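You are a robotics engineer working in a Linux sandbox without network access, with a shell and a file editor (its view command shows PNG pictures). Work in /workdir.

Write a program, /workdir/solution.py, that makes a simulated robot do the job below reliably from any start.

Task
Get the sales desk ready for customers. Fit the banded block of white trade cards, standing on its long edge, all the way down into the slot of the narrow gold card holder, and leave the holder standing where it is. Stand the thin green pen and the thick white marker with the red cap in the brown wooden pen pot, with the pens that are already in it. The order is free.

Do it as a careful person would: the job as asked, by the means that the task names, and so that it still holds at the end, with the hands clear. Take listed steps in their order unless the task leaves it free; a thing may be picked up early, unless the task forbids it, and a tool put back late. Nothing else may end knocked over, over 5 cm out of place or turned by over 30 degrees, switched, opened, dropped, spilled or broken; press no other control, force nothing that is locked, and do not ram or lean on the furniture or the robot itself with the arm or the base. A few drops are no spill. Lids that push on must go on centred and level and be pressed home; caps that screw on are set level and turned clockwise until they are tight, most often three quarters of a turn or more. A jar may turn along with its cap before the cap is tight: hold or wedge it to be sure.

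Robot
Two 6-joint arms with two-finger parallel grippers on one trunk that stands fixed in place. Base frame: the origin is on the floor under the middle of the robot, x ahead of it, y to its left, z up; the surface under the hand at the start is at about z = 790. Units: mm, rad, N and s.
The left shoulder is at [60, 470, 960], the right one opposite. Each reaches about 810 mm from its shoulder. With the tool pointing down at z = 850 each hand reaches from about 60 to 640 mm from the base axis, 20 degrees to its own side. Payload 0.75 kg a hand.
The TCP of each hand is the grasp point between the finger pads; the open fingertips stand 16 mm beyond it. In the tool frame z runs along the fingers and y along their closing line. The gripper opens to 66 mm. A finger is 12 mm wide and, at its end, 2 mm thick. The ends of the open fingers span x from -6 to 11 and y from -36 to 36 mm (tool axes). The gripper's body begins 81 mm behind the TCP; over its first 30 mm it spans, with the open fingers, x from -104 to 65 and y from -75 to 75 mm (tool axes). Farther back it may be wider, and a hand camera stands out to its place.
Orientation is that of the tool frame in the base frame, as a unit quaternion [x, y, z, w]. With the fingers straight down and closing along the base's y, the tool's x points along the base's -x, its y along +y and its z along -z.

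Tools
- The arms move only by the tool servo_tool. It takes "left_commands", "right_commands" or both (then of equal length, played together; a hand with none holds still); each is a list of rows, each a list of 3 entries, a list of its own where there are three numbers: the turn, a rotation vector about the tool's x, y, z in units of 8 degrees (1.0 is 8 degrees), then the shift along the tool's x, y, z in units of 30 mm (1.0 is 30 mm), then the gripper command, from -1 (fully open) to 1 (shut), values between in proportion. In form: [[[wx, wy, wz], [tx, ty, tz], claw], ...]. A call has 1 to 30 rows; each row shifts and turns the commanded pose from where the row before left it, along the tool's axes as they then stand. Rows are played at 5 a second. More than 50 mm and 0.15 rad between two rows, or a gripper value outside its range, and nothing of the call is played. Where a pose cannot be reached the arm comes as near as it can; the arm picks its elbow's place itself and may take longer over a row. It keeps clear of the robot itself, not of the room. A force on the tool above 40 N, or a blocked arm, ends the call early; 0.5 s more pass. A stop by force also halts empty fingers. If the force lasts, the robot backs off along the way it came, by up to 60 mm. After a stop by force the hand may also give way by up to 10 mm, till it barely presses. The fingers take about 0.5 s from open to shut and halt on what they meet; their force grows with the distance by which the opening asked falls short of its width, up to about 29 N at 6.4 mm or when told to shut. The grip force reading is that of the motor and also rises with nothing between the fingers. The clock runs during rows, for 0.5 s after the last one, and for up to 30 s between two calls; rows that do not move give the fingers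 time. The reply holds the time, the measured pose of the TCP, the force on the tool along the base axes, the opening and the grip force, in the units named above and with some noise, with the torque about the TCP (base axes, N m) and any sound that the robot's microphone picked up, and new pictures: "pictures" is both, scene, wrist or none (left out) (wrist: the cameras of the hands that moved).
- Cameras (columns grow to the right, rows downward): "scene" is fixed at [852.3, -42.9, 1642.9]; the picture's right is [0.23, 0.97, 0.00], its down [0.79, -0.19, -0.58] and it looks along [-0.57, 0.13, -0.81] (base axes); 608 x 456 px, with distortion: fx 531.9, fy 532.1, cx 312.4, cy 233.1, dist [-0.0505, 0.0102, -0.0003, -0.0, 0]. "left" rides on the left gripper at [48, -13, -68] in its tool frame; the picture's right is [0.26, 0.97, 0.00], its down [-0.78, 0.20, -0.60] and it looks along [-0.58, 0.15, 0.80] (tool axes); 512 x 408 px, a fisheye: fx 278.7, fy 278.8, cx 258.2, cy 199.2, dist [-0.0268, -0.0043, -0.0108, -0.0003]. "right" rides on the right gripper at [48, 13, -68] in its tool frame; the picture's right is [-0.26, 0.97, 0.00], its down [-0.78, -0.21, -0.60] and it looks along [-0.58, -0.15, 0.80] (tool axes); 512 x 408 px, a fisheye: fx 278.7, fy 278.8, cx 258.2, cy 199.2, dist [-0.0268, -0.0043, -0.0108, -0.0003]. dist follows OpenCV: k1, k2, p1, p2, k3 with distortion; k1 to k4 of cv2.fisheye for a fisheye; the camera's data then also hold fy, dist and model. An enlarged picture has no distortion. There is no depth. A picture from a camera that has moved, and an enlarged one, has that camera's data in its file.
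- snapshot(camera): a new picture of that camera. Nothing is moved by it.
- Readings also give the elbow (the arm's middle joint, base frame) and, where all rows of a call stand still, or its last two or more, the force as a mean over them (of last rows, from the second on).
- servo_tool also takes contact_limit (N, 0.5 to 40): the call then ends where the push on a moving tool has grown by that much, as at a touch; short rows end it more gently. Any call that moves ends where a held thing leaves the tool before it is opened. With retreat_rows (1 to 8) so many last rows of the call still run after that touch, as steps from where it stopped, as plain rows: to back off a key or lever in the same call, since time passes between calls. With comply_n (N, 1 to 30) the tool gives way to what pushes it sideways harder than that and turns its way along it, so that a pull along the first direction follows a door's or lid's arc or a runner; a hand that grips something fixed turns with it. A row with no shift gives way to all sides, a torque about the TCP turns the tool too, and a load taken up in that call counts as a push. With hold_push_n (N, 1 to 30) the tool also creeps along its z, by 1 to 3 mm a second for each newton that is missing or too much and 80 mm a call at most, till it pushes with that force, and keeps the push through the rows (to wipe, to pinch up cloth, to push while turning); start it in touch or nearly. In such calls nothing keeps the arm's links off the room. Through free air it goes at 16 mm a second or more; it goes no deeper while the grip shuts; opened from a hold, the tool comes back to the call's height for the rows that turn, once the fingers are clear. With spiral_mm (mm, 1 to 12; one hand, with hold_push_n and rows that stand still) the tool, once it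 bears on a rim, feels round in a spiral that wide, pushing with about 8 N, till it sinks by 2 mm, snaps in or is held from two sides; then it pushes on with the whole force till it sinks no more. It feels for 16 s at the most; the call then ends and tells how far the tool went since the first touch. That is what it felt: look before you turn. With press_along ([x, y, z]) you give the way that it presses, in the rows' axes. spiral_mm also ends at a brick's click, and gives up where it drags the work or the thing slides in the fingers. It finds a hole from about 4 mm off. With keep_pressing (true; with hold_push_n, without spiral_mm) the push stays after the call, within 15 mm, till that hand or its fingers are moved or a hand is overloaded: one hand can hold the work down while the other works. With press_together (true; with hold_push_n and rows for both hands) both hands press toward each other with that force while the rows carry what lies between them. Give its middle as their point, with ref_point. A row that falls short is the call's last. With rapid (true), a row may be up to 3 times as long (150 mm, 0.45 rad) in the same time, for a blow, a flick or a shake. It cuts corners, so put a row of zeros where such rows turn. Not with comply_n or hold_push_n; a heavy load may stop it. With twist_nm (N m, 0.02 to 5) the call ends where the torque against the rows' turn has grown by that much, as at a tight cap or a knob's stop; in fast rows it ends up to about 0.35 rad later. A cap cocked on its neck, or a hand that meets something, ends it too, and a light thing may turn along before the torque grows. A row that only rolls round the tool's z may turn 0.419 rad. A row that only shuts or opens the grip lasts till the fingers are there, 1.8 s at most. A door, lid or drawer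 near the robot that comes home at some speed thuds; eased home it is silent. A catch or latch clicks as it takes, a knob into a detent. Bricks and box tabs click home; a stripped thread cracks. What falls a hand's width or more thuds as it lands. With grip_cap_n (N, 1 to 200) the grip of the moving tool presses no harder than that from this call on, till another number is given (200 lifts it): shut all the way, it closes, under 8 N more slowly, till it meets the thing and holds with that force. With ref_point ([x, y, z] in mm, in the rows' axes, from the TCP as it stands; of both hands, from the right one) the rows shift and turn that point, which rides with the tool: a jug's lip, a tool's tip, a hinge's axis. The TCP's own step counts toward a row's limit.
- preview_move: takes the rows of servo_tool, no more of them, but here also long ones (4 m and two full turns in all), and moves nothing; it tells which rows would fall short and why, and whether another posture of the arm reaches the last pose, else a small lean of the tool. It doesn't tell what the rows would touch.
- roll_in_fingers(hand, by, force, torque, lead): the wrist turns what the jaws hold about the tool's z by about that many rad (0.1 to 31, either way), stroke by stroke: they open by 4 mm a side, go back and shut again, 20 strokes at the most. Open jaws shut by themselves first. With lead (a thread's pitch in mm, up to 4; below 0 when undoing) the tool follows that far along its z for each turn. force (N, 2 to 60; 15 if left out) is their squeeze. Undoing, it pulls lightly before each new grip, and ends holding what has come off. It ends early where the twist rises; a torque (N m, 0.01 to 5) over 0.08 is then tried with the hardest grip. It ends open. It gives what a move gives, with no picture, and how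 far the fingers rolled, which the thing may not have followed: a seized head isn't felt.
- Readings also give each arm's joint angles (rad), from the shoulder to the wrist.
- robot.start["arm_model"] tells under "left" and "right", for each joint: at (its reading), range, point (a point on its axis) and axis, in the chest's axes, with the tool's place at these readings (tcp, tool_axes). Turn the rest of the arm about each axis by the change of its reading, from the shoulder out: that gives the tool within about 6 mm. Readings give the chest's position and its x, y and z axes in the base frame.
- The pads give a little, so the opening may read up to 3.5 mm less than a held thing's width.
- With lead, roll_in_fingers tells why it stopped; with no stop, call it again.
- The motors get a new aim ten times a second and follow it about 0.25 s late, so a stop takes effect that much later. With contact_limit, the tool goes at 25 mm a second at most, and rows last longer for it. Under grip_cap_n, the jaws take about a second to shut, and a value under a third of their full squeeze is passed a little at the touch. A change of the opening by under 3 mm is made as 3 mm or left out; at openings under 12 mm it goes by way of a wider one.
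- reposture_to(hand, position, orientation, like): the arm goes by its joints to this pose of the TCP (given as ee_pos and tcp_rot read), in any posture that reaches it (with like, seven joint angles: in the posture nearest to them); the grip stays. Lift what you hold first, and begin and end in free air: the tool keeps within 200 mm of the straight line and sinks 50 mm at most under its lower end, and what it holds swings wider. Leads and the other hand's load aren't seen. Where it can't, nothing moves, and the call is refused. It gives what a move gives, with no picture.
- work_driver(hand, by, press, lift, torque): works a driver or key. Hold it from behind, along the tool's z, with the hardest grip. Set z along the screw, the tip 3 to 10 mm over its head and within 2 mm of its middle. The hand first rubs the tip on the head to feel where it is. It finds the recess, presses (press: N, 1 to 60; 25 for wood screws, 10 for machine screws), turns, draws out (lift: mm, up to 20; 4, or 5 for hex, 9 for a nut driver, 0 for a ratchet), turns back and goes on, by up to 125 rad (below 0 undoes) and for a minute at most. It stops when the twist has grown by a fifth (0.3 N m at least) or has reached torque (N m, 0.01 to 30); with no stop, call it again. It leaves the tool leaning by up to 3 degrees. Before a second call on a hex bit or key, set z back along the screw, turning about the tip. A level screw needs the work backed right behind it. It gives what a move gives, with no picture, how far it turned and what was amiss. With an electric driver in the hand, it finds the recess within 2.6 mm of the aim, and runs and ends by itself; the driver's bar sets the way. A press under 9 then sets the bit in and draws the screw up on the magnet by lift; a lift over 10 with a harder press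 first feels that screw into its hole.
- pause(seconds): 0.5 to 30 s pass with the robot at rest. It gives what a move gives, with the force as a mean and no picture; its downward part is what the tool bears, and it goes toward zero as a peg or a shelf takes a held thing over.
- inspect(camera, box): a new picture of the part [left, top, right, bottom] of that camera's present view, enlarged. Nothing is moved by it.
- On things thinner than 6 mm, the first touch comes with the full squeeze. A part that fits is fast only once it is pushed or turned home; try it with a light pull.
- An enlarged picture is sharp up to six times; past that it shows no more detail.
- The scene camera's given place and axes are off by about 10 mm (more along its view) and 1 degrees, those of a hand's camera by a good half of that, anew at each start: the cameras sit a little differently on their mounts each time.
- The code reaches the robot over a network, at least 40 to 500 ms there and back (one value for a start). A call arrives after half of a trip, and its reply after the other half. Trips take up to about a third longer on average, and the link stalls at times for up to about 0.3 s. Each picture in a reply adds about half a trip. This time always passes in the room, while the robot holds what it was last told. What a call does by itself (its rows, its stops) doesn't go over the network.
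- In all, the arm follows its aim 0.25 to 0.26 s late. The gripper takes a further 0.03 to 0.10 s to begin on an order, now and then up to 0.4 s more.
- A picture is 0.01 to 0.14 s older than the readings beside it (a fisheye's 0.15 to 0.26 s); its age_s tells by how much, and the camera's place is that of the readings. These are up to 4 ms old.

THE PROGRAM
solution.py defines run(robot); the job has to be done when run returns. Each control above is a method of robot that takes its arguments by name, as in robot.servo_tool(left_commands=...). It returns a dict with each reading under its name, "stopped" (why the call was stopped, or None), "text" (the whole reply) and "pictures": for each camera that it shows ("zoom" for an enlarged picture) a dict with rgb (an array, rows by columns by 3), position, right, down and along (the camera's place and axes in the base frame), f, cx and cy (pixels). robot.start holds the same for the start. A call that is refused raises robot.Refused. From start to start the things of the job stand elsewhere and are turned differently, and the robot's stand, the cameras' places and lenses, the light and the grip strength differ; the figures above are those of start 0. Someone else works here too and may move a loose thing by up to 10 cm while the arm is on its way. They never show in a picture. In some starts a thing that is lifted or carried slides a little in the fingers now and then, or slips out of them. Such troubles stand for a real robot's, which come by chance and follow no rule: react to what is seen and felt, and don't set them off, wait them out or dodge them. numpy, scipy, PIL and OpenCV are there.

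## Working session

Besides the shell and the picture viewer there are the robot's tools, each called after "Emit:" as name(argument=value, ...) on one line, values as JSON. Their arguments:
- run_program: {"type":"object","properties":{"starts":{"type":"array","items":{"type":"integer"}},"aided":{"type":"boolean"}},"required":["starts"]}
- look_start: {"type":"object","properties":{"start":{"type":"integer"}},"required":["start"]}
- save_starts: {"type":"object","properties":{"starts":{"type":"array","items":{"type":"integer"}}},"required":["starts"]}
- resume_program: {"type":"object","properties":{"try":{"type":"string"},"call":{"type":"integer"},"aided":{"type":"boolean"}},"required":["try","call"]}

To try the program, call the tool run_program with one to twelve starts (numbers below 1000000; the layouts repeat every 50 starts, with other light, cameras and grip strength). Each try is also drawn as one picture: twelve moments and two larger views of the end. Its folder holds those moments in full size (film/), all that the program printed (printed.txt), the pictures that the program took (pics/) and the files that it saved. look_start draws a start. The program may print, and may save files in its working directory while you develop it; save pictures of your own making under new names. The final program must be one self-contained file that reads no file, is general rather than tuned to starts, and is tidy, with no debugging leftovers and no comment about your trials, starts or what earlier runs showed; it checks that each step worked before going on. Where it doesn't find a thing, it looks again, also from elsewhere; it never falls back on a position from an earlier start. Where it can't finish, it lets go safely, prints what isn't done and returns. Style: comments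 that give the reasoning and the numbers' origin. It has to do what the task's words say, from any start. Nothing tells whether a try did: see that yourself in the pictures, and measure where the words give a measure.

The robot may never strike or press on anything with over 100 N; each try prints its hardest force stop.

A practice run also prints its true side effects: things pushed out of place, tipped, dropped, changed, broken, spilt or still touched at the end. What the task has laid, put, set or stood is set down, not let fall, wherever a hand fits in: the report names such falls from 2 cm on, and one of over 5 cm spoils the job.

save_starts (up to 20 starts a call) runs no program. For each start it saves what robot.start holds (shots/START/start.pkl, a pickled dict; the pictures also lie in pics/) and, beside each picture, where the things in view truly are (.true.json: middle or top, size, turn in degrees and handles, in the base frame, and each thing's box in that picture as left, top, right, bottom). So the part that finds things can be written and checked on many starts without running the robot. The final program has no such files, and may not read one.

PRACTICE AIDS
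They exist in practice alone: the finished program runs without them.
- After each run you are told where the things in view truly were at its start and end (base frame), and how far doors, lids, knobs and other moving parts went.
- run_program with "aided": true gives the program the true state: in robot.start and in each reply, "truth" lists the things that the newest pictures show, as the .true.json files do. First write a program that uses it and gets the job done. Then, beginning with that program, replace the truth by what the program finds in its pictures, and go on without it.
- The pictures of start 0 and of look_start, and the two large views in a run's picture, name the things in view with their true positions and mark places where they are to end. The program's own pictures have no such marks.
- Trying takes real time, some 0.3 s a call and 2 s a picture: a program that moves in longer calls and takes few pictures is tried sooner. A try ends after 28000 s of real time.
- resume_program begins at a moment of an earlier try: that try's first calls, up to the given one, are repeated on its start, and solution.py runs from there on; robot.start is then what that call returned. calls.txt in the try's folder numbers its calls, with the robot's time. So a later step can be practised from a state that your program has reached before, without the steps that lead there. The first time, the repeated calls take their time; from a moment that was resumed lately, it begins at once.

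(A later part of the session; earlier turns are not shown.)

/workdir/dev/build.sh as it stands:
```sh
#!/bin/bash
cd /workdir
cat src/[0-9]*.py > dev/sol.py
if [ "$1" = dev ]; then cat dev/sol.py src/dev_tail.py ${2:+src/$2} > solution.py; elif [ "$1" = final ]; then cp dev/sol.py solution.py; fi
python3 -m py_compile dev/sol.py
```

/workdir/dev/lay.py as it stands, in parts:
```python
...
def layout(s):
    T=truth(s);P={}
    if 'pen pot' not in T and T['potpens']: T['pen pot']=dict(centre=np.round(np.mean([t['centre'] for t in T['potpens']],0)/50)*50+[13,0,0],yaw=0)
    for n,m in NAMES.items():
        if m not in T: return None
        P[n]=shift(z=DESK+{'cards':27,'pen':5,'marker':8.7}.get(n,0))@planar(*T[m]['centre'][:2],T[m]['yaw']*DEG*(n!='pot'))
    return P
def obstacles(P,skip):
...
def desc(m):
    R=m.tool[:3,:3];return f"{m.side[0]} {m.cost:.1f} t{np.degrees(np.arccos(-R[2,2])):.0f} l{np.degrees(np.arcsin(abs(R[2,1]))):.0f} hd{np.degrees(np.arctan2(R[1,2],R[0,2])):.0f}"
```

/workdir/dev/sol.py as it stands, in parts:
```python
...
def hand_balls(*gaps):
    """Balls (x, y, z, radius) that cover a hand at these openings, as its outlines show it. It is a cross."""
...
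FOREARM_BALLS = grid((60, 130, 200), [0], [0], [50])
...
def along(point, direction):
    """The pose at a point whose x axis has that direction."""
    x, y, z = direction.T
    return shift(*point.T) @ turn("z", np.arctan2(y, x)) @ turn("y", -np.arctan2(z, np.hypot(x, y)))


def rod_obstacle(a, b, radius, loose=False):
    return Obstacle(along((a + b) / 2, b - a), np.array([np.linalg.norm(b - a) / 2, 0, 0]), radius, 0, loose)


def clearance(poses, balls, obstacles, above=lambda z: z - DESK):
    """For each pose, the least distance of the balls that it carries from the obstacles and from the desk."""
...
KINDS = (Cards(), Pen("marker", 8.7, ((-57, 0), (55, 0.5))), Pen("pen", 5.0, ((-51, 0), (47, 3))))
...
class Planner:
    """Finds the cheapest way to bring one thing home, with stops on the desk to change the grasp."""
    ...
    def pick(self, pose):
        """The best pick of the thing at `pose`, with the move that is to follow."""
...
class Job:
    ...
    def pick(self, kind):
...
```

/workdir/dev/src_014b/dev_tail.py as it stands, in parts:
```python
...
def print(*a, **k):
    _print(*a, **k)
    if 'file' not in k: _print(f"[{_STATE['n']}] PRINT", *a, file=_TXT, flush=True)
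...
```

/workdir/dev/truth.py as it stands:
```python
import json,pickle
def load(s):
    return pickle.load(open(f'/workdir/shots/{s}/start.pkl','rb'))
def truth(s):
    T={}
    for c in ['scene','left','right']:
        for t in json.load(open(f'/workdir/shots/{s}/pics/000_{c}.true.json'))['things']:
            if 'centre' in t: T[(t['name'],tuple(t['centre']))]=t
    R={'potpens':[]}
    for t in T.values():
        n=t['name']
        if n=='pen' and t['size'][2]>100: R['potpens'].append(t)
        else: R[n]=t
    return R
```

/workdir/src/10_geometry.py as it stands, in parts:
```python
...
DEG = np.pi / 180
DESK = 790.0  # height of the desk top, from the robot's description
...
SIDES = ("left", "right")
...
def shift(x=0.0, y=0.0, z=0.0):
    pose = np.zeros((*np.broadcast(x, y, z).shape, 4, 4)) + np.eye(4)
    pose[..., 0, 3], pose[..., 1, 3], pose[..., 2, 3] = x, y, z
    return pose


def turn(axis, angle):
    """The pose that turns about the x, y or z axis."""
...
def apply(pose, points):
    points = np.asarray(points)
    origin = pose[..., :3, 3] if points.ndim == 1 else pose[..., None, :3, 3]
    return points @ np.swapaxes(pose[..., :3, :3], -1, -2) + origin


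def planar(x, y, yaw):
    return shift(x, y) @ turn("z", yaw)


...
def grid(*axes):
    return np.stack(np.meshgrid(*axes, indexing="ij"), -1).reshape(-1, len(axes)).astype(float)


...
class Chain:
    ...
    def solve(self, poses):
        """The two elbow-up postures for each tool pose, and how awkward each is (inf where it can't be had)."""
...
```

```bash
cd /workdir && grep -v "hidden\|#[0-9]* \|off \[" runs/015_start24/dev.txt | cut -c1-190 | head -100; grep END runs/015_*/dev.txt
```

```text
[0 0s] DROP 28
[11 19s] MONITOR [ 690. -190.] [9.5 4.1]
[28 56s] MONITOR [ 690. -190.] [5.7 5.5]
[45 91s] MONITOR [ 690. -205.] [ 6.2 -7.4]
[45 91s] PREPARED spots 133 
[50 91s] PLAN cards 7.6 r 0.5 p[ 436. -191.  845.] tilt20 hd-99 q[-12.  90. 143.] | HOME r 7.1 p[356.  44. 849.] tilt23 hd23 q[-17.  63.  16.]
[55 106s] grip right 40 -> 39.9
[57 109s] lowered right [0.6 0.2 0.5] 0.4deg F [2.6, 3.6, 5.3] misses 1.0/1 0.7/1
[59 111s] grip right 0 -> 18.9
[62] PRINT Setback: test drop.
[76 133s] hunt failed cards scene
[81 133s] hunt failed cards left
[86 133s] hunt failed cards right
[87 133s] PLAN cards 15.5 r 0.1 p[ 391. -165.  813.] tilt35 hd-97 q[-18. 101. 149.] | relay r 15.4 p[ 408. -213.  863.] tilt55 hd15 q[ 72. -28. 132.]
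[96 194s] lowered right [ 0.3 -0.2 -0.3] 0.3deg F [3.8, 3.4, 4.8] misses 0.6/-2 0.7/-2 0.6/0 0.5/-0
[98 196s] grip right 0 -> 52.9
[109 215s] lowered right [0.7 1.3 0.4] 0.3deg F [3.2, 2.0, 6.4] misses 1.1/-2 1.8/-1 1.2/1 0.4/2 1.5/0
[113 221s] LET GO cards False
[119 222s] PLAN cards 7.9 r 0.3 p[ 413. -183.  857.] tilt55 hd-75 q[-41. 107. -49.] | HOME r 7.7 p[348.  39. 848.] tilt38 hd32 q[-33.  40.  30.]
[126 243s] grip right 40 -> 39.9
[129 247s] lowered right [ 0.1 -0.  -1.1] 0.4deg F [1.9, 3.7, 3.9] misses 0.5/1 1.2/1 0.8/-1 0.2/-1 0.8/-1
[131 249s] grip right 0 -> 18.9
[141 263s] lowered right [0.6 0.2 1. ] 0.4deg F [1.1, 2.4, 5.5] misses 1.2/0 2.1/-0 0.7/1
[148 270s] lowered right [0.1 0.1 0.7] 0.2deg F [0.3, 5.2, 7.2] misses 0.8/1 1.0/2 0.4/1
[150 272s] grip right 27 -> 26.9
[152 276s] LET GO cards [ 3.2 -3.8 32.6]
[161 283s] VOTE seated 64.0 [ 4.  7. 30.] raised 41.0
[161 283s] IS_HOME cards True [ 4.  7. 30.]
[171 298s] POTPENS 6-15 120-132 204-216 294-297 315-315 doubt 2.77264404296875
[171 298s] PLAN marker 14.6 l 11.0 p[ 326. -210.  805.] tilt45 hd-77 q[ 12.  36. 170.] | HOME l 3.6 p[572. 278. 934.] tilt45 hd-13 q[-10.  44.  19.]
[178 317s] grip left 37 -> 37.0
[179 318s] STOPPED servo_tool stopped in row 3 (left hand): the force on the tool passed its limit at 40 N (the readings are from after the stop); the commanded pose is now the measured one
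[179] PRINT Setback: the left arm was stopped: stopped in row 3 (left hand): the force on the tool passed its limit at 40 N (the readings are from after the stop); the commanded pose is now 
[186 322s] POTPENS 6-15 120-132 204-216 294-297 315-315 doubt 2.5681610107421875
[186 322s] PLAN marker 13.6 l 9.1 p[ 327. -214.  807.] tilt45 hd-72 q[ 4. 37. -6.] | HOME l 4.5 p[567. 279. 938.] tilt45 hd-13 q[ -10.   45. -161.]
[187 327s] STOPPED servo_tool stopped in row 9 (left hand): the force on the tool passed its limit at 40 N (the readings are from after the stop); the commanded pose is now the measured one
[187] PRINT Setback: the left arm was stopped: stopped in row 9 (left hand): the force on the tool passed its limit at 40 N (the readings are from after the stop); the commanded pose is now 
[192 329s] POTPENS 6-15 120-132 204-216 294-297 315-315 doubt 2.517040252685547
[192 329s] PLAN marker 13.6 l 9.1 p[ 327. -214.  807.] tilt45 hd-72 q[ 4. 37. -6.] | HOME l 4.5 p[567. 279. 938.] tilt45 hd-13 q[ -10.   45. -161.]
[197 342s] grip left 37 -> 37.0
[201 347s] lowered left [ 0.4 -0.   0.4] 0.1deg F [-12.9, 32.7, 6.0] misses 1.1/1 0.8/1 0.9/-7 2.3/-7 2.5/-5 1.0/2 0.4/0
[203 349s] grip left 0 -> 15.5
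[205 353s] STOPPED servo_tool stopped in row 4 (left hand): the held thing left the tool; the commanded pose is now the measured one
[205] PRINT Setback: the left arm was stopped: stopped in row 4 (left hand): the held thing left the tool; the commanded pose is now the measured one.
[207 356s] grip left 22 -> 22.1
[210 356s] POTPENS 6-15 120-132 204-216 294-297 315-315 doubt 2.5042600631713867
[217 369s] PLAN marker 10.7 l 6.2 p[ 327. -202.  807.] tilt45 hd-73 q[  7.  33. -10.] | HOME l 4.5 p[567. 279. 938.] tilt45 hd-13 q[ -10.   45. -161.]
[223 383s] grip left 37 -> 37.0
[226 387s] lowered left [ 1.1 -0.7  0.8] 0.3deg F [-4.1, 9.9, 4.2] misses 1.6/-2 0.9/-1 0.7/-3 1.3/1
[228 389s] grip left 0 -> 15.5
[230 395s] STOPPED servo_tool stopped in row 8 (left hand): the held thing left the tool; the commanded pose is now the measured one
[230] PRINT Setback: the left arm was stopped: stopped in row 8 (left hand): the held thing left the tool; the commanded pose is now the measured one.
[232 398s] grip left 22 -> 22.1
[235 398s] POTPENS 6-15 120-132 204-216 294-297 315-315 doubt 2.5010650157928467
[242 410s] PLAN marker 10.5 l 1.9 p[ 397. -118.  808.] tilt30 hd-65 q[ 3. 51. -7.] | HOME l 8.6 p[566. 279. 936.] tilt60 hd-12 q[150. -23.  38.]
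[248 423s] grip left 37 -> 37.0
[251 427s] lowered left [-0.7  0.2  0.3] 0.3deg F [-4.5, 6.0, 6.6] misses 0.8/-1 0.5/-1 0.5/-2 0.7/0
[253 429s] grip left 0 -> 15.5
[265 449s] lowered left [-0.   1.2  0.4] 0.3deg F [1.7, -1.4, 6.4] misses 1.0/-1 2.2/-3 0.7/1 1.2/0
[277 463s] lowered left [-0.   0.  -0.9] 0.4deg F [2.9, -0.1, 5.1] misses 0.9/2 0.8/-1 0.6/0 0.2/1 0.7/-1 1.7/2 0.8/-1 0.7/-1
[279 465s] grip left 24 -> 24.6
[281 469s] LET GO marker [ 8.9 23.7 86. ]
[289 480s] IS_HOME marker True [ 8.9 23.7 73.5]
[306 514s] POTPENS 18-24 138-207 291-297 doubt 1.91015625
[306 514s] PLAN pen 9.5 l 7.5 p[439. 133. 808.] tilt31 hd8 q[-38.  46.  84.] | HOME l 2.0 p[547. 209. 921.] tilt65 hd51 q[-66. 100. -94.]
[313 534s] grip left 30 -> 29.6
[316 538s] lowered left [-0.7 -0.4 -0.3] 0.1deg F [2.8, -3.9, 3.2] misses 1.0/1 0.8/-0 0.5/-0 1.7/1 0.8/-0
[318 540s] grip left 0 -> 7.8
[320 546s] STOPPED servo_tool stopped in row 11 (left hand): the held thing left the tool; the commanded pose is now the measured one
[320] PRINT Setback: the left arm was stopped: stopped in row 11 (left hand): the held thing left the tool; the commanded pose is now the measured one.
[322 549s] grip left 22 -> 22.1
[324 549s] POTPENS 18-24 138-207 291-297 doubt 1.6845703125
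[331 560s] PLAN pen 7.7 l 5.7 p[453. 155. 808.] tilt30 hd-9 q[-33.  33.  62.] | HOME l 2.0 p[548. 208. 921.] tilt65 hd51 q[-66. 100. -94.]
[337 573s] grip left 30 -> 29.8
[339 576s] lowered left [ 0.2 -1.5  1.1] 0.5deg F [-0.2, -3.8, 7.8] misses 1.5/-0 1.0/0 1.6/1
[341 578s] grip left 0 -> 7.8
[353 596s] lowered left [ 0.5  0.4 -1.8] 0.3deg F [0.1, -1.7, 4.6] misses 3.5/-2 0.7/-0 1.1/2 0.5/-0 0.6/-2
[362 607s] lowered left [ 0.8 -0.3  0.7] 0.1deg F [3.8, -4.9, 5.2] misses 0.2/-0 0.6/0 0.7/-2 0.6/0 0.5/0 0.9/1
[364 609s] grip left 17 -> 16.8
[366 613s] LET GO pen [ -8.  -25.4  82.3]
[373 621s] IS_HOME pen True [ -8.  -25.4  77. ]
[383 630s] VOTE seated 63.0 [ 4.  7. 30.] raised 41.0
[383 630s] IS_HOME cards True [ 4.  7. 30.]
[391 641s] IS_HOME marker True [ 8.9 23.7 73.5]
[393] PRINT Done and seen: cards in the holder.
[393] PRINT Done and seen: marker in the pot.
[393] PRINT Done and seen: pen in the pot.
[393 648s] END real 2017 cpu 105 MB 370
runs/015_start22/dev.txt:[369 684s] END real 2201 cpu 201 MB 478
runs/015_start23/dev.txt:[339 569s] END real 1855 cpu 134 MB 349
runs/015_start24/dev.txt:[393 648s] END real 2017 cpu 105 MB 370
runs/015_start25/dev.txt:[365 589s] END real 1831 cpu 101 MB 352
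runs/015_start54/dev.txt:[275 391s] END real 1319 cpu 50 MB 287
runs/015_start57/dev.txt:[315 501s] END real 1568 cpu 62 MB 307
```

```bash
cd /workdir && bash dev/build.sh final && cp dev/sol.py dev/sol016.py && python3 dev/lint.py | grep -v "^free\|unused local"; grep -n "open(\|truth\|pickle\|import \|trial\|start [0-9]\|debug" solution.py; tail -5 solution.py; md5sum solution.py
```

```text
unused top: ['run']
unused attrs: []
11:import itertools
12:from collections import Counter, namedtuple
13:from contextlib import suppress
14:from functools import cache
16:import cv2
17:import numpy as np
18:from scipy.linalg import block_diag
19:from scipy.ndimage import binary_fill_holes
20:from scipy.spatial import ConvexHull
                print(f"Let go, but hidden from the cameras: {kind.name} in the {kind.home}.")


def run(robot):
    Job(robot).work()
324d683c8ca57f193bf92f08e73fe204  solution.py
```

Emit:
run_program(starts=[30,31,32,33,34,35], aided=false)

```text
start 30: the program ran to its end; ended at 548 s after 369 calls; force stops 0; side effects: none; picture: runs/016_start30/film.png
truly, at the start (base frame, mm): banded trade cards middle [364.0, -225.0, 817.0], turned -119.0 degrees; card holder middle [402.0, 96.0, 817.0], turned -75.0 degrees; pen middle [466.0, 128.0, 795.0], turned -86.0 degrees; pen pot top [563.0, 200.0, 796.0], turned 90.0 degrees; marker pen middle [504.0, -348.0, 799.0], turned 43.0 degrees; pen middle [538.0, 190.0, 871.0], turned -157.0 degrees; pen middle [552.0, 224.0, 871.0], turned 113.0 degrees; pen middle [573.0, 176.0, 871.0], turned -67.0 degrees; monitor middle [680.0, -250.0, 995.0], turned -90.0 degrees; pen pot middle [563.0, 200.0, 847.0], turned 90.0 degrees; pen middle [587.0, 210.0, 871.0], turned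 23.0 degrees; desk cash drawer middle [415.0, -72.0, 651.0], slid to 0.0 (shut 0.0, open 304.0); monitor power switch middle [625.0, -330.0, 807.0], turned to -7.0 degrees (shut -7.0, open 7.0)
truly, at the end (base frame, mm): banded trade cards middle [407.0, 96.0, 820.0], turned 105.0 degrees; card holder middle [402.0, 96.0, 817.0], turned -75.0 degrees; pen middle [586.0, 179.0, 867.0], turned 91.0 degrees; pen pot top [563.0, 200.0, 796.0], turned 90.0 degrees; marker pen middle [569.0, 223.0, 863.0], turned -9.0 degrees; pen middle [544.0, 220.0, 870.0], turned 111.0 degrees; pen middle [538.0, 190.0, 871.0], turned -157.0 degrees; pen middle [587.0, 210.0, 871.0], turned 23.0 degrees; pen pot middle [563.0, 200.0, 847.0], turned 90.0 degrees; pen middle [572.0, 175.0, 871.0], turned -67.0 degrees; monitor power switch middle [625.0, -330.0, 807.0], turned to -7.0 degrees (shut -7.0, open 7.0); monitor middle [680.0, -250.0, 995.0], turned -90.0 degrees; flask cap middle [680.0, 570.0, 1028.0], turned 90.0 degrees
truly, parts that move: desk cash drawer slides from 0 (shut) to 304 (open) mm: 0 at the start, 0 to 0 on the way, 0 at the end; monitor power switch turns from -7 (shut) to 7 (open) degrees: -7 at the start, -7 to -7 on the way, -7 at the end; desk keyboard tray slides from 0 (shut) to 240 (open) mm: 0 at the start, 0 to 0 on the way, 0 at the end; side cabinet top drawer slides from 0 (shut) to 360 (open) mm: 0 at the start, 0 to 0 on the way, 0 at the end
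Setback: the right hand is held up on its way down.
Done and seen: cards in the holder.
Done and seen: marker in the pot.
Done and seen: pen in the pot.

start 31: the program ran to its end; ended at 444 s after 293 calls; force stops 0; side effects: none; picture: runs/016_start31/film.png
truly, at the start (base frame, mm): banded trade cards middle [616.0, -61.0, 817.0], turned 90.0 degrees; card holder middle [613.0, 189.0, 817.0], turned -149.0 degrees; pen middle [450.0, 273.0, 795.0], turned 94.0 degrees; marker pen middle [553.0, -329.0, 799.0], turned -9.0 degrees; pen middle [638.0, 290.0, 871.0], turned -157.0 degrees; pen middle [652.0, 324.0, 871.0], turned 113.0 degrees; pen middle [673.0, 276.0, 871.0], turned -67.0 degrees; pen pot middle [663.0, 300.0, 847.0], turned 90.0 degrees; pen middle [687.0, 310.0, 871.0], turned 23.0 degrees; monitor middle [780.0, -150.0, 995.0], turned -90.0 degrees; desk cash drawer middle [515.0, 28.0, 651.0], slid to 0.0 (shut 0.0, open 304.0)
truly, at the end (base frame, mm): banded trade cards middle [616.0, 183.0, 820.0], turned -149.0 degrees; card holder middle [613.0, 189.0, 817.0], turned -149.0 degrees; pen middle [637.0, 312.0, 866.0], turned -22.0 degrees; pen pot top [663.0, 300.0, 796.0], turned 90.0 degrees; marker pen middle [673.0, 319.0, 863.0], turned -25.0 degrees; pen middle [638.0, 290.0, 871.0], turned -157.0 degrees; pen middle [652.0, 324.0, 871.0], turned 113.0 degrees; pen middle [673.0, 276.0, 871.0], turned -67.0 degrees; pen pot middle [663.0, 300.0, 847.0], turned 90.0 degrees; pen middle [688.0, 307.0, 871.0], turned 26.0 degrees
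truly, parts that move: desk cash drawer slides from 0 (shut) to 304 (open) mm: 0 at the start, 0 to 0 on the way, 0 at the end; monitor power switch turns from -7 (shut) to 7 (open) degrees: -7 at the start, -7 to -7 on the way, -7 at the end; desk keyboard tray slides from 0 (shut) to 240 (open) mm: 0 at the start, 0 to 0 on the way, 0 at the end; side cabinet top drawer slides from 0 (shut) to 360 (open) mm: 0 at the start, 0 to 0 on the way, 0 at the end
Done and seen: cards in the holder.
Done and seen: marker in the pot.
Done and seen: pen in the pot.

start 32: the program ran to its end; ended at 346 s after 228 calls; force stops 0; side effects: none; picture: runs/016_start32/film.png
truly, at the start (base frame, mm): banded trade cards middle [503.0, -57.0, 817.0], turned 113.0 degrees; card holder middle [468.0, 78.0, 817.0], turned 9.0 degrees; pen middle [375.0, 147.0, 795.0], turned 101.0 degrees; marker pen middle [478.0, -190.0, 799.0], turned -67.0 degrees; pen middle [538.0, 240.0, 871.0], turned -157.0 degrees; pen middle [552.0, 274.0, 871.0], turned 113.0 degrees; pen middle [573.0, 226.0, 871.0], turned -67.0 degrees; pen pot middle [563.0, 250.0, 847.0], turned 90.0 degrees; pen middle [587.0, 260.0, 871.0], turned 23.0 degrees; printer scanner lid middle [735.0, -765.0, 972.0], turned to -0.0 degrees (shut 0.0, open 70.0); printer middle [735.0, -742.0, 969.0], turned 0.0 degrees
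truly, at the end (base frame, mm): banded trade cards middle [467.0, 83.0, 820.0], turned 9.0 degrees; card holder middle [468.0, 78.0, 817.0], turned 9.0 degrees; pen middle [556.0, 220.0, 866.0], turned -99.0 degrees; pen pot top [562.0, 250.0, 796.0], turned 90.0 degrees; marker pen middle [570.0, 269.0, 863.0], turned -24.0 degrees; pen middle [551.0, 273.0, 871.0], turned 111.0 degrees; pen middle [538.0, 240.0, 871.0], turned -157.0 degrees; pen middle [587.0, 260.0, 871.0], turned 23.0 degrees; pen middle [573.0, 226.0, 871.0], turned -67.0 degrees; pen pot middle [562.0, 250.0, 847.0], turned 90.0 degrees; monitor power switch middle [625.0, -280.0, 807.0], turned to -7.0 degrees (shut -7.0, open 7.0); monitor middle [680.0, -200.0, 995.0], turned -90.0 degrees
truly, parts that move: printer scanner lid turns from 0 (shut) to 70 (open) degrees: -0 at the start, -0 to -0 on the way, -0 at the end; monitor power switch turns from -7 (shut) to 7 (open) degrees: -7 at the start, -7 to -7 on the way, -7 at the end; desk keyboard tray slides from 0 (shut) to 240 (open) mm: 0 at the start, 0 to 0 on the way, 0 at the end; desk cash drawer slides from 0 (shut) to 304 (open) mm: 0 at the start, 0 to 0 on the way, 0 at the end; side cabinet top drawer slides from 0 (shut) to 360 (open) mm: 0 at the start, 0 to 0 on the way, 0 at the end
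Done and seen: cards in the holder.
Done and seen: marker in the pot.
Done and seen: pen in the pot.

start 33: the program ran to its end; ended at 418 s after 267 calls; force stops 0; side effects: none; picture: runs/016_start33/film.png
truly, at the start (base frame, mm): banded trade cards middle [362.0, -124.0, 817.0], turned -106.0 degrees; card holder middle [478.0, 219.0, 817.0], turned -130.0 degrees; pen middle [447.0, 137.0, 795.0], turned 6.0 degrees; pen pot top [613.0, 300.0, 796.0], turned 90.0 degrees; marker pen middle [536.0, -252.0, 799.0], turned 37.0 degrees; pen middle [588.0, 290.0, 871.0], turned -157.0 degrees; pen middle [623.0, 276.0, 871.0], turned -67.0 degrees; pen middle [602.0, 324.0, 871.0], turned 113.0 degrees; pen pot middle [613.0, 300.0, 847.0], turned 90.0 degrees; pen middle [637.0, 310.0, 871.0], turned 23.0 degrees
truly, at the end (base frame, mm): banded trade cards middle [480.0, 217.0, 820.0], turned 50.0 degrees; card holder middle [478.0, 219.0, 817.0], turned -130.0 degrees; pen middle [588.0, 313.0, 866.0], turned -23.0 degrees; pen pot top [613.0, 300.0, 796.0], turned 90.0 degrees; marker pen middle [604.0, 279.0, 863.0], turned -29.0 degrees; pen middle [588.0, 290.0, 871.0], turned -157.0 degrees; pen middle [602.0, 324.0, 871.0], turned 113.0 degrees; pen middle [623.0, 276.0, 871.0], turned -67.0 degrees; pen pot middle [612.0, 300.0, 847.0], turned 90.0 degrees; pen middle [637.0, 310.0, 871.0], turned 23.0 degrees; desk keyboard tray middle [487.0, -431.0, 662.0], slid to 0.0 (shut 0.0, open 240.0)
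truly, parts that move: desk keyboard tray slides from 0 (shut) to 240 (open) mm: 0 at the start, 0 to 0 on the way, 0 at the end; side cabinet top drawer slides from 0 (shut) to 360 (open) mm: 0 at the start, 0 to 0 on the way, 0 at the end; desk cash drawer slides from 0 (shut) to 304 (open) mm: 0 at the start, 0 to 0 on the way, 0 at the end; monitor power switch turns from -7 (shut) to 7 (open) degrees: -7 at the start, -7 to -7 on the way, -7 at the end
Done and seen: cards in the holder.
Done and seen: marker in the pot.
Done and seen: pen in the pot.

start 34: the program ran to its end; ended at 410 s after 293 calls; force stops 0; side effects: none; picture: runs/016_start34/film.png
truly, at the start (base frame, mm): banded trade cards middle [433.0, -182.0, 817.0], turned -79.0 degrees; card holder middle [457.0, 14.0, 817.0], turned -97.0 degrees; pen middle [622.0, 97.0, 795.0], turned 23.0 degrees; marker pen middle [548.0, -432.0, 799.0], turned 52.0 degrees; pen middle [638.0, 190.0, 871.0], turned -157.0 degrees; pen middle [652.0, 224.0, 871.0], turned 113.0 degrees; pen middle [673.0, 176.0, 871.0], turned -67.0 degrees; pen pot middle [663.0, 200.0, 847.0], turned 90.0 degrees; pen middle [687.0, 210.0, 871.0], turned 23.0 degrees
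truly, at the end (base frame, mm): banded trade cards middle [459.0, 11.0, 820.0], turned 83.0 degrees; card holder middle [457.0, 14.0, 817.0], turned -97.0 degrees; pen middle [622.0, 97.0, 795.0], turned 23.0 degrees; pen pot top [663.0, 200.0, 796.0], turned 90.0 degrees; marker pen middle [671.0, 220.0, 863.0], turned -25.0 degrees; pen middle [652.0, 224.0, 871.0], turned 113.0 degrees; pen middle [638.0, 190.0, 871.0], turned -157.0 degrees
truly, parts that move: desk cash drawer slides from 0 (shut) to 304 (open) mm: 0 at the start, 0 to 0 on the way, 0 at the end; monitor power switch turns from -7 (shut) to 7 (open) degrees: -7 at the start, -7 to -7 on the way, -7 at the end; desk keyboard tray slides from 0 (shut) to 240 (open) mm: 0 at the start, 0 to 0 on the way, 0 at the end
Setback: no hand can bring the pen to the pot.
Setback: no hand can bring the pen to the pot.
Setback: no hand can bring the pen to the pot.
Setback: no hand can bring the pen to the pot.
Setback: no hand can bring the pen to the pot.
Setback: no hand can bring the pen to the pot.
Setback: no hand can bring the pen to the pot.
Setback: no hand can bring the pen to the pot.
Setback: no hand can bring the pen to the pot.
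Setback: no hand can bring the pen to the pot.
Setback: no hand can bring the pen to the pot.
Setback: no hand can bring the pen to the pot.
Setback: no hand can bring the pen to the pot.
Setback: no hand can bring the pen to the pot.
Setback: no hand can bring the pen to the pot.
Setback: no hand can bring the pen to the pot.
Done and seen: cards in the holder.
Done and seen: marker in the pot.
NOT done: pen into the pot.

start 35: the program ran to its end; ended at 394 s after 253 calls; force stops 0; side effects: none; picture: runs/016_start35/film.png
truly, at the start (base frame, mm): banded trade cards middle [515.0, -64.0, 817.0], turned -59.0 degrees; card holder middle [559.0, 103.0, 817.0], turned 53.0 degrees; pen middle [436.0, 114.0, 795.0], turned 147.0 degrees; marker pen middle [459.0, -212.0, 799.0], turned 79.0 degrees; pen middle [638.0, 240.0, 871.0], turned -157.0 degrees; pen middle [652.0, 274.0, 871.0], turned 113.0 degrees; pen middle [673.0, 226.0, 871.0], turned -67.0 degrees
truly, at the end (base frame, mm): banded trade cards middle [557.0, 104.0, 820.0], turned -126.0 degrees; card holder middle [559.0, 103.0, 817.0], turned 53.0 degrees; pen middle [631.0, 250.0, 866.0], turned -139.0 degrees; pen pot top [662.0, 250.0, 796.0], turned 90.0 degrees; marker pen middle [653.0, 227.0, 863.0], turned -28.0 degrees; pen middle [638.0, 240.0, 871.0], turned -157.0 degrees; pen middle [652.0, 274.0, 871.0], turned 113.0 degrees; pen pot middle [662.0, 250.0, 847.0], turned 90.0 degrees; pen middle [673.0, 226.0, 871.0], turned -67.0 degrees; pen middle [686.0, 260.0, 871.0], turned 23.0 degrees
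truly, parts that move: desk cash drawer slides from 0 (shut) to 304 (open) mm: 0 at the start, 0 to 0 on the way, 0 at the end; monitor power switch turns from -7 (shut) to 7 (open) degrees: -7 at the start, -7 to -7 on the way, -7 at the end; desk keyboard tray slides from 0 (shut) to 240 (open) mm: 0 at the start, 0 to 0 on the way, 0 at the end; side cabinet top drawer slides from 0 (shut) to 360 (open) mm: 0 at the start, 0 to 0 on the way, 0 at the end
Done and seen: cards in the holder.
Done and seen: marker in the pot.
Done and seen: pen in the pot.
```

View /workdir/runs/016_start34/film.png

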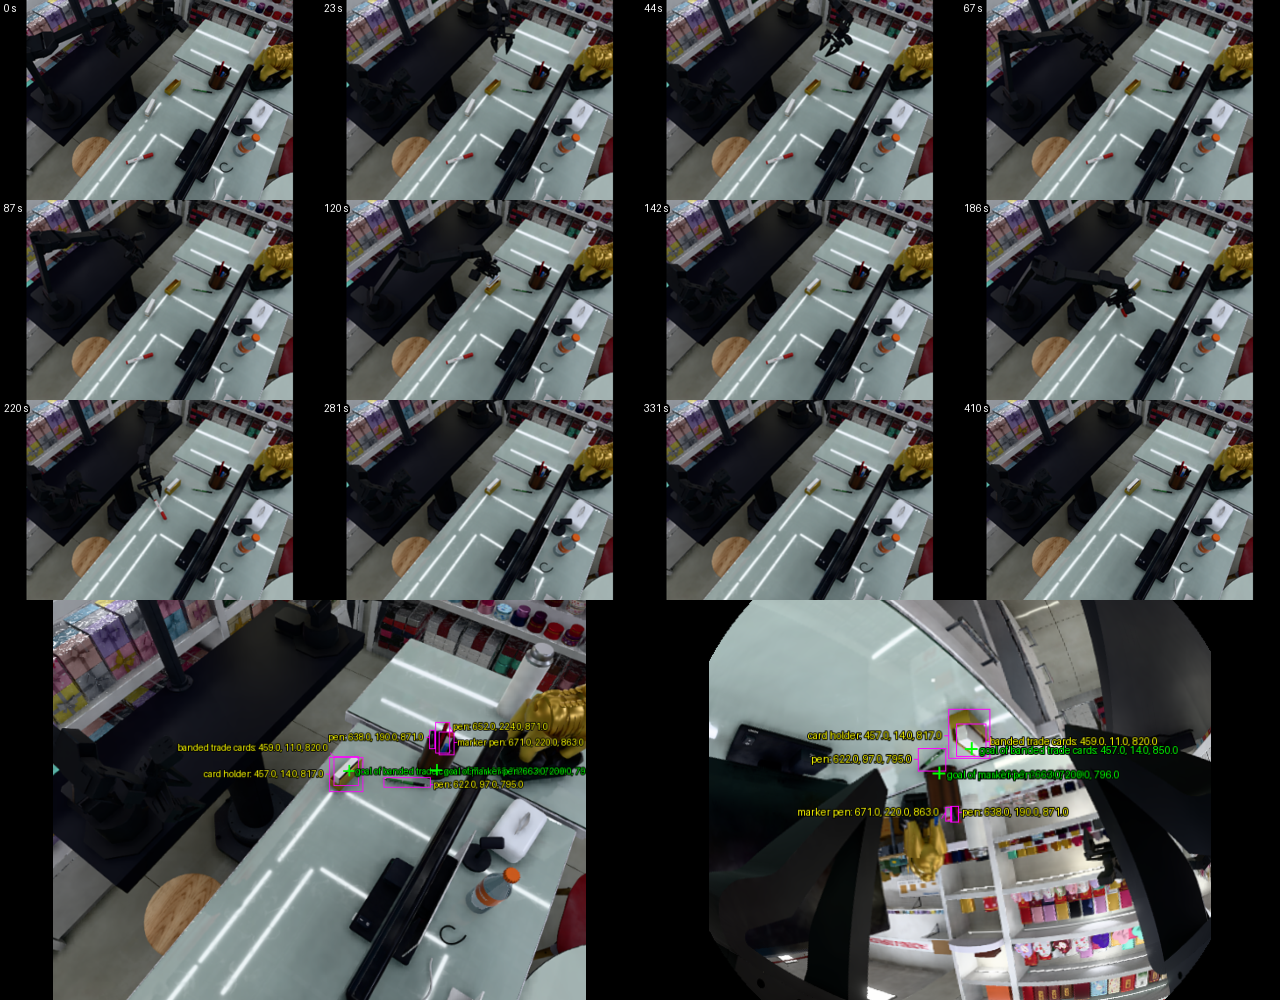

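```bash
cd /workdir && cat dev/t11.py; cat dev/t33.py; ls runs/016_start34 runs/016_start34/film; cat dev/rp.py
```

```text
import sys,time;sys.path.insert(0,'/workdir/dev')
from sol import *
from truth import *
np.set_printoptions(precision=0,suppress=True,linewidth=200)
st=load(0);chains={s:Chain(s,st) for s in SIDES}
NAMES={'holder':'card holder','pot':'pen pot','cards':'banded trade cards','pen':'pen','marker':'marker pen'}
def layout(s):
    T=truth(s);P={}
    if 'pen pot' not in T and T['potpens']: T['pen pot']=dict(centre=np.round(np.mean([t['centre'] for t in T['potpens']],0)/50)*50+[13,0,0],yaw=0)
    for n,m in NAMES.items():
        if m not in T: return None
        P[n]=shift(z=DESK+{'cards':27,'pen':5,'marker':8.7}.get(n,0))@planar(*T[m]['centre'][:2],T[m]['yaw']*DEG*(n!='pot'))
    return P
def obstacles(P,skip):
    O=[block_obstacle(P['holder'],c) for c in HOLDER_PARTS[:5]]+[Obstacle(P['pot']@shift(z=57.5),np.array([4,0,57.5]),0,44)]
    for a in (23,113,203,293):
        for d in(-3,3):
            M=P['pot']@turn('z',(a+d)*DEG);O.append(rod_obstacle(apply(M,[12,0,11]),apply(M,[39,0,150]),5.5,True))
    for n in('cards','pen','marker'):
        if n not in skip: O.append(block_obstacle(P[n],SHAPES[n].corners))
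    M=P['pot']@shift(117,-450);O+=[block_obstacle(M,c) for c,_ in MONITOR.parts]
    O.append(block_obstacle(P['pot'],box((50,400),(70,600),(0,400))))
    return O
def desc(m):
    R=m.tool[:3,:3];return f"{m.side[0]} {m.cost:.1f} t{np.degrees(np.arccos(-R[2,2])):.0f} l{np.degrees(np.arcsin(abs(R[2,1]))):.0f} hd{np.degrees(np.arctan2(R[1,2],R[0,2])):.0f}"
for s in range(int(sys.argv[1]),int(sys.argv[2])):
    P=layout(s)
    if P is None: print(s,'incomplete');continue
    def spots():
        S=grid(np.arange(P['pot'][0,3]-293+90,600,30),np.arange(-300,200,30));return S,np.zeros(len(S))
    done=[];extra=[]
    if len(sys.argv)>4: P['cards']=P['cards']@shift(z=-27)@KINDS[0].rests[int(sys.argv[4])]
    for kind in KINDS[:1 if len(sys.argv)>4 else 3]:
        t0=time.time();done.append(kind.name)
        pl=Planner(kind,chains,obstacles(P,done)+extra,P[kind.home],spots(),[])
        try:
            c,a,G,_,b,_=pl.pick(P[kind.name]);X=b.tool@inverse(G);rel=inverse(P[kind.home])@X
            direct=b.height!=PICK_HEIGHT
            o=f"{c:.1f} | {desc(a)} | {'HOME' if direct else 'relay'} {desc(b)}"
            for _ in range(3):
                if b.height!=PICK_HEIGHT: break
                c,a,G,_,b,_=pl.pick(X);o+=f" at {X[:2,3]} || {desc(a)} | {desc(b)}";X=b.tool@inverse(G);rel=inverse(P[kind.home])@X
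            o+=f" az{np.degrees(np.arctan2(rel[1,3],rel[0,3])):.0f} r{np.hypot(*rel[:2,3]):.0f} z{rel[2,3]:.0f}"
            if kind.name=='marker': extra=[rod_obstacle(*apply(X,[[-58,0,0],[58,0,0]]),14,True)]
        except Setback as e: o=str(e)
        print(s,kind.name,o if len(sys.argv)>3 else o[:5]+('R' if 'relay' in o else ' '),f'{time.time()-t0:.0f}s',end='\n' if len(sys.argv)>3 or kind.name=='pen' else '   ',flush=True)
"""toppled cards at random places: does the planner get them home?  t33 seed count [rest]"""
from lay import *
rng=np.random.default_rng(int(sys.argv[1]));K=KINDS[0]
def chain(P,X):
    o=''
    S=grid(np.arange(P['pot'][0,3]-293+90,600,30),np.arange(-210,200,30))
    for n in range(6):
        pl=Planner(K,chains,obstacles(P,['cards']),P['holder'],(S,np.zeros(len(S))),[])
        try: c,a,G,_,b,last=pl.pick(X)
        except Setback as e: return o+' FAIL'
        X=b.tool@inverse(G);r=[i for i,q in enumerate(K.rests) if q is K.nearest_rest(X)][0]
        o+=f" | {a.side[0]} {a.cost:.0f}+{b.cost:.0f} t{np.degrees(np.arccos(-a.tool[2,2])):.0f}>{np.degrees(np.arccos(-b.tool[2,2])):.0f} {'HOME' if last else 'ENNUFF'[r]}"
        if last: return o
        X=K.laid(X,DESK)
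    return o+' LOOP FAIL'
if sys.argv[1]=='0':
    P=layout(15);print(chain(P,shift(z=DESK)@planar(490,79,-47*DEG)@K.rests[4]))
for n in range(int(sys.argv[2])):
    for _ in range(200):
        s=int(rng.integers(30));P=layout(s)
        if P is None: continue
        u=rng.uniform(0,1);xy=P['cards'][:2,3]*(1-u)+P['holder'][:2,3]*u+rng.normal(0,35,2)
        X=shift(z=DESK)@planar(*xy,rng.uniform(0,6.3))@K.rests[int(sys.argv[3]) if len(sys.argv)>3 else 4]
        if clearance(X[None],K.balls,obstacles(P,['cards']),lambda z:z)[0]>0 and xy[0]>P['pot'][0,3]-293+20: break
    t0=time.time();print(s,xy,chain(P,X),f'{time.time()-t0:.0f}s',flush=True)
runs/016_start34:
calls.txt
film
film.png
pics
printed.txt
solution.py

runs/016_start34/film:
00_0s.png
01_23s.png
02_44s.png
03_67s.png
04_87s.png
05_120s.png
06_142s.png
07_186s.png
08_220s.png
09_281s.png
10_331s.png
11_410s.png
"""replay a logged run with the very code that made it, up to a call"""
import sys,pickle,importlib,numpy as np,cv2
sys.path.insert(0,'/workdir/dev')
class Done(BaseException): pass
def unpack(r):
    r=dict(r);r['pictures']={k:{**p,'rgb':cv2.imdecode(p['rgb'],1)} for k,p in r['pictures'].items()};return r
class Replay:
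    class Refused(Exception): pass
    def __init__(s,run,last):
        s.L=pickle.load(open(f'/workdir/runs/{run}/log.pkl','rb'));s.start=unpack(s.L[0][2]);s.n=0;s.last=last
    def __getattr__(s,name):
        def f(**k):
            s.n+=1
            if s.n>s.last or s.n>=len(s.L): raise Done()
            n,kk,r=s.L[s.n]
            assert n==name,(s.n,n,name)
            if isinstance(r,str): raise s.Refused(r)
            return unpack(r)
        return f
def replay(mod,run,last):
    S=importlib.import_module(mod);r=Replay(run,last);job=S.Job(r)
    try: job.work()
    except Done: pass
    return S,job,r
```

```bash
cd /workdir/dev && cat lay.py | head -30; cat > t40.py <<'EOF'
from lay import *
P={'holder':shift(z=DESK)@planar(457,14,-97*DEG),'pot':shift(663,200,DESK),'pen':shift(z=DESK+5)@planar(622,97,23*DEG)}
P['cards']=P['holder']@shift(0,3,30);P['marker']=shift(671,220,863)@turn('y',-1.4)
K=KINDS[2]
O=obstacles(P,['pen','marker'])+[rod_obstacle(*apply(P['marker'],[[-58,0,0],[58,0,0]]),14,True)]
S=grid(np.arange(P['pot'][0,3]-293+90,600,30),np.arange(-210,200,30))
pl=Planner(K,chains,O,P['pot'],(S,np.zeros(len(S))),[])
try:
    c,a,G,_,b,last=pl.pick(P['pen']);print(c,desc(a),desc(b),last)
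except Setback as e: print(e)
grasps,w=K.grasps(K.rests[0])
names=['h']*5+['pot']+['pp']*8+['cards','mon','mon','fence','marker']
balls=hand_balls(w,w+20)
for side in SIDES:
  for G,c in zip(*grasps):
    T=P['pen']@G
    _,lo=chains[side].solve(T);_,hi=chains[side].solve(shift(z=45)@T)
    k=np.maximum(lo,hi).min()
    if not np.isfinite(k): continue
    g=[min(clearance((shift(z=z)@T)[None],balls,[o],lambda z:99+0*z)[0] for z in (0,22,45)) for o in O]
    i=int(np.argmin(g))
    wr=apply(T[None],[0,0,-chains[side].hand]);fg=clearance(along(wr,chains[side].shoulder-wr),FOREARM_BALLS,O)[0]
    print(side[0],f"x{G[0,3]:.0f} t{np.degrees(np.arcsin(G[0,2])):.0f} f{np.sign(G[1,1]):.0f} kin{k:.1f} gap {g[i]:.0f} {names[i]} fore {fg:.0f}")
EOF
OMP_NUM_THREADS=1 timeout 300 python3 t40.py
```

```text
import sys,time;sys.path.insert(0,'/workdir/dev')
from sol import *
from truth import *
np.set_printoptions(precision=0,suppress=True,linewidth=200)
st=load(0);chains={s:Chain(s,st) for s in SIDES}
NAMES={'holder':'card holder','pot':'pen pot','cards':'banded trade cards','pen':'pen','marker':'marker pen'}
def layout(s):
    T=truth(s);P={}
    if 'pen pot' not in T and T['potpens']: T['pen pot']=dict(centre=np.round(np.mean([t['centre'] for t in T['potpens']],0)/50)*50+[13,0,0],yaw=0)
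    for n,m in NAMES.items():
        if m not in T: return None
        P[n]=shift(z=DESK+{'cards':27,'pen':5,'marker':8.7}.get(n,0))@planar(*T[m]['centre'][:2],T[m]['yaw']*DEG*(n!='pot'))
    return P
def obstacles(P,skip):
    O=[block_obstacle(P['holder'],c) for c in HOLDER_PARTS[:5]]+[Obstacle(P['pot']@shift(z=57.5),np.array([4,0,57.5]),0,44)]
    for a in (23,113,203,293):
        for d in(-3,3):
            M=P['pot']@turn('z',(a+d)*DEG);O.append(rod_obstacle(apply(M,[12,0,11]),apply(M,[39,0,150]),5.5,True))
    for n in('cards','pen','marker'):
        if n not in skip: O.append(block_obstacle(P[n],SHAPES[n].corners))
    M=P['pot']@shift(117,-450);O+=[block_obstacle(M,c) for c,_ in MONITOR.parts]
    O.append(block_obstacle(P['pot'],box((50,400),(70,600),(0,400))))
    return O
def desc(m):
    R=m.tool[:3,:3];return f"{m.side[0]} {m.cost:.1f} t{np.degrees(np.arccos(-R[2,2])):.0f} l{np.degrees(np.arcsin(abs(R[2,1]))):.0f} hd{np.degrees(np.arctan2(R[1,2],R[0,2])):.0f}"
no hand can bring the pen to the pot
l x-63 t45 f-1 kin3.8 gap -20 cards fore 40
l x-59 t45 f1 kin3.9 gap -28 h fore 40
```

```bash
cd /workdir/dev && cat > t41.py <<'EOF'
from lay import *
print(chains['left'].upper,chains['left'].fore,chains['left'].hand)
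for s in range(30):
    P=layout(s)
    if P is None: print(s,'inc');continue
    o=P['pot'][:2,3]
    print(s,o,*[f"{n[:3]} {P[n][:2,3]}" for n in('holder','cards','pen','marker')], '| rel',*[f"{P[n][:2,3]-o}" for n in('holder','cards','pen','marker')])
EOF
OMP_NUM_THREADS=1 timeout 300 python3 t41.py; grep -h "someone\|moved" ../runs/01*/printed.txt | head
```

```text
305.87209745251363 300.01426632745313 199.7128688893132
0 [613. 250.] hol [404.  76.] car [399. -84.] pen [499. 135.] mar [ 389. -195.] | rel [-209. -174.] [-214. -334.] [-114. -115.] [-224. -445.]
1 [613. 300.] hol [404. 122.] car [ 398. -157.] pen [535. 160.] mar [ 516. -266.] | rel [-209. -178.] [-215. -457.] [ -78. -140.] [ -97. -566.]
2 [663. 250.] hol [573. -12.] car [ 475. -193.] pen [567. 101.] mar [ 582. -394.] | rel [ -90. -262.] [-188. -443.] [ -96. -149.] [ -81. -644.]
3 [613. 250.] hol [559.  80.] car [397. -23.] pen [440. 158.] mar [ 513. -191.] | rel [ -54. -170.] [-216. -273.] [-173.  -92.] [-100. -441.]
4 [612. 200.] hol [ 548. -150.] car [387. -39.] pen [365. 156.] mar [ 449. -270.] | rel [ -64. -350.] [-225. -239.] [-247.  -44.] [-163. -470.]
5 [663. 200.] hol [420. -89.] car [ 552. -134.] pen [546.  45.] mar [ 543. -294.] | rel [-243. -289.] [-111. -334.] [-117. -155.] [-120. -494.]
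6 [563. 250.] hol [503.  16.] car [418.  10.] pen [404. 205.] mar [ 479. -295.] | rel [ -60. -234.] [-145. -240.] [-159.  -45.] [ -84. -545.]
7 [563. 250.] hol [308.   3.] car [ 360. -141.] pen [408. 171.] mar [ 505. -387.] | rel [-255. -247.] [-203. -391.] [-155.  -79.] [ -58. -637.]
8 [613. 300.] hol [484.  36.] car [417. -98.] pen [507. 147.] mar [ 387. -236.] | rel [-129. -264.] [-196. -398.] [-106. -153.] [-226. -536.]
9 [662. 300.] hol [566. 177.] car [487.   0.] pen [428. 275.] mar [ 595. -315.] | rel [ -96. -123.] [-175. -300.] [-234.  -25.] [ -67. -615.]
10 [613. 250.] hol [392.   1.] car [ 378. -175.] pen [408. 131.] mar [ 487. -197.] | rel [-221. -249.] [-235. -425.] [-205. -119.] [-126. -447.]
11 [663. 250.] hol [612. -82.] car [ 468. -111.] pen [457. 125.] mar [ 537. -365.] | rel [ -51. -332.] [-195. -361.] [-206. -125.] [-126. -615.]
12 [613. 250.] hol [564. -85.] car [467. -78.] pen [493. 144.] mar [ 495. -336.] | rel [ -49. -335.] [-146. -328.] [-120. -106.] [-118. -586.]
13 [663. 250.] hol [483.  42.] car [489. -48.] pen [512. 182.] mar [ 597. -249.] | rel [-180. -208.] [-174. -298.] [-151.  -68.] [ -66. -499.]
14 [613. 300.] hol [458.  73.] car [ 512. -115.] pen [481. 276.] mar [ 514. -320.] | rel [-155. -227.] [-101. -415.] [-132.  -24.] [ -99. -620.]
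15 [613. 250.] hol [548. 136.] car [ 512. -170.] pen [384. 204.] mar [ 437. -331.] | rel [ -65. -114.] [-101. -420.] [-229.  -46.] [-176. -581.]
16 [562. 300.] hol [409. 135.] car [386. -43.] pen [401. 251.] mar [ 446. -270.] | rel [-153. -165.] [-176. -343.] [-161.  -49.] [-116. -570.]
17 [613. 250.] hol [536.  40.] car [495. -90.] pen [392. 124.] mar [ 412. -320.] | rel [ -77. -210.] [-118. -340.] [-221. -126.] [-201. -570.]
18 [663. 250.] hol [570. -40.] car [ 465. -163.] pen [564. 117.] mar [ 570. -347.] | rel [ -93. -290.] [-198. -413.] [ -99. -133.] [ -93. -597.]
19 [563. 200.] hol [407. -23.] car [ 346. -199.] pen [376. 105.] mar [ 496. -366.] | rel [-156. -223.] [-217. -399.] [-187.  -95.] [ -67. -566.]
20 [613. 250.] hol [379. -35.] car [540.   9.] pen [415. 165.] mar [ 541. -221.] | rel [-234. -285.] [ -73. -241.] [-198.  -85.] [ -72. -471.]
21 [663. 300.] hol [518. 159.] car [ 580. -190.] pen [417. 255.] mar [ 537. -108.] | rel [-145. -141.] [ -83. -490.] [-246.  -45.] [-126. -408.]
22 [613. 250.] hol [401. -67.] car [ 496. -130.] pen [392. 124.] mar [ 409. -203.] | rel [-212. -317.] [-117. -380.] [-221. -126.] [-204. -453.]
23 [562. 300.] hol [340.  29.] car [408. -68.] pen [411. 140.] mar [ 489. -322.] | rel [-222. -271.] [-154. -368.] [-151. -160.] [ -73. -622.]
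24 [563. 250.] hol [368.  50.] car [ 430. -202.] pen [487. 142.] mar [ 343. -272.] | rel [-195. -200.] [-133. -452.] [ -76. -108.] [-220. -522.]
25 [563. 200.] hol [389.  14.] car [ 377. -252.] pen [353. 125.] mar [ 463. -349.] | rel [-174. -186.] [-186. -452.] [-210.  -75.] [-100. -549.]
26 [663. 250.] hol [546. 150.] car [ 615. -140.] pen [460. 149.] mar [ 532. -287.] | rel [-117. -100.] [ -48. -390.] [-203. -101.] [-131. -537.]
27 [613. 200.] hol [492. -49.] car [ 410. -239.] pen [431. 127.] mar [ 566. -236.] | rel [-121. -249.] [-203. -439.] [-182.  -73.] [ -47. -436.]
28 [613. 200.] hol [391.  12.] car [ 503. -180.] pen [474.  89.] mar [ 410. -379.] | rel [-222. -188.] [-110. -380.] [-139. -111.] [-203. -579.]
29 [613. 200.] hol [416.  84.] car [ 366. -100.] pen [528. 105.] mar [ 434. -300.] | rel [-197. -116.] [-247. -300.] [-85. -95.] [-179. -500.]
```

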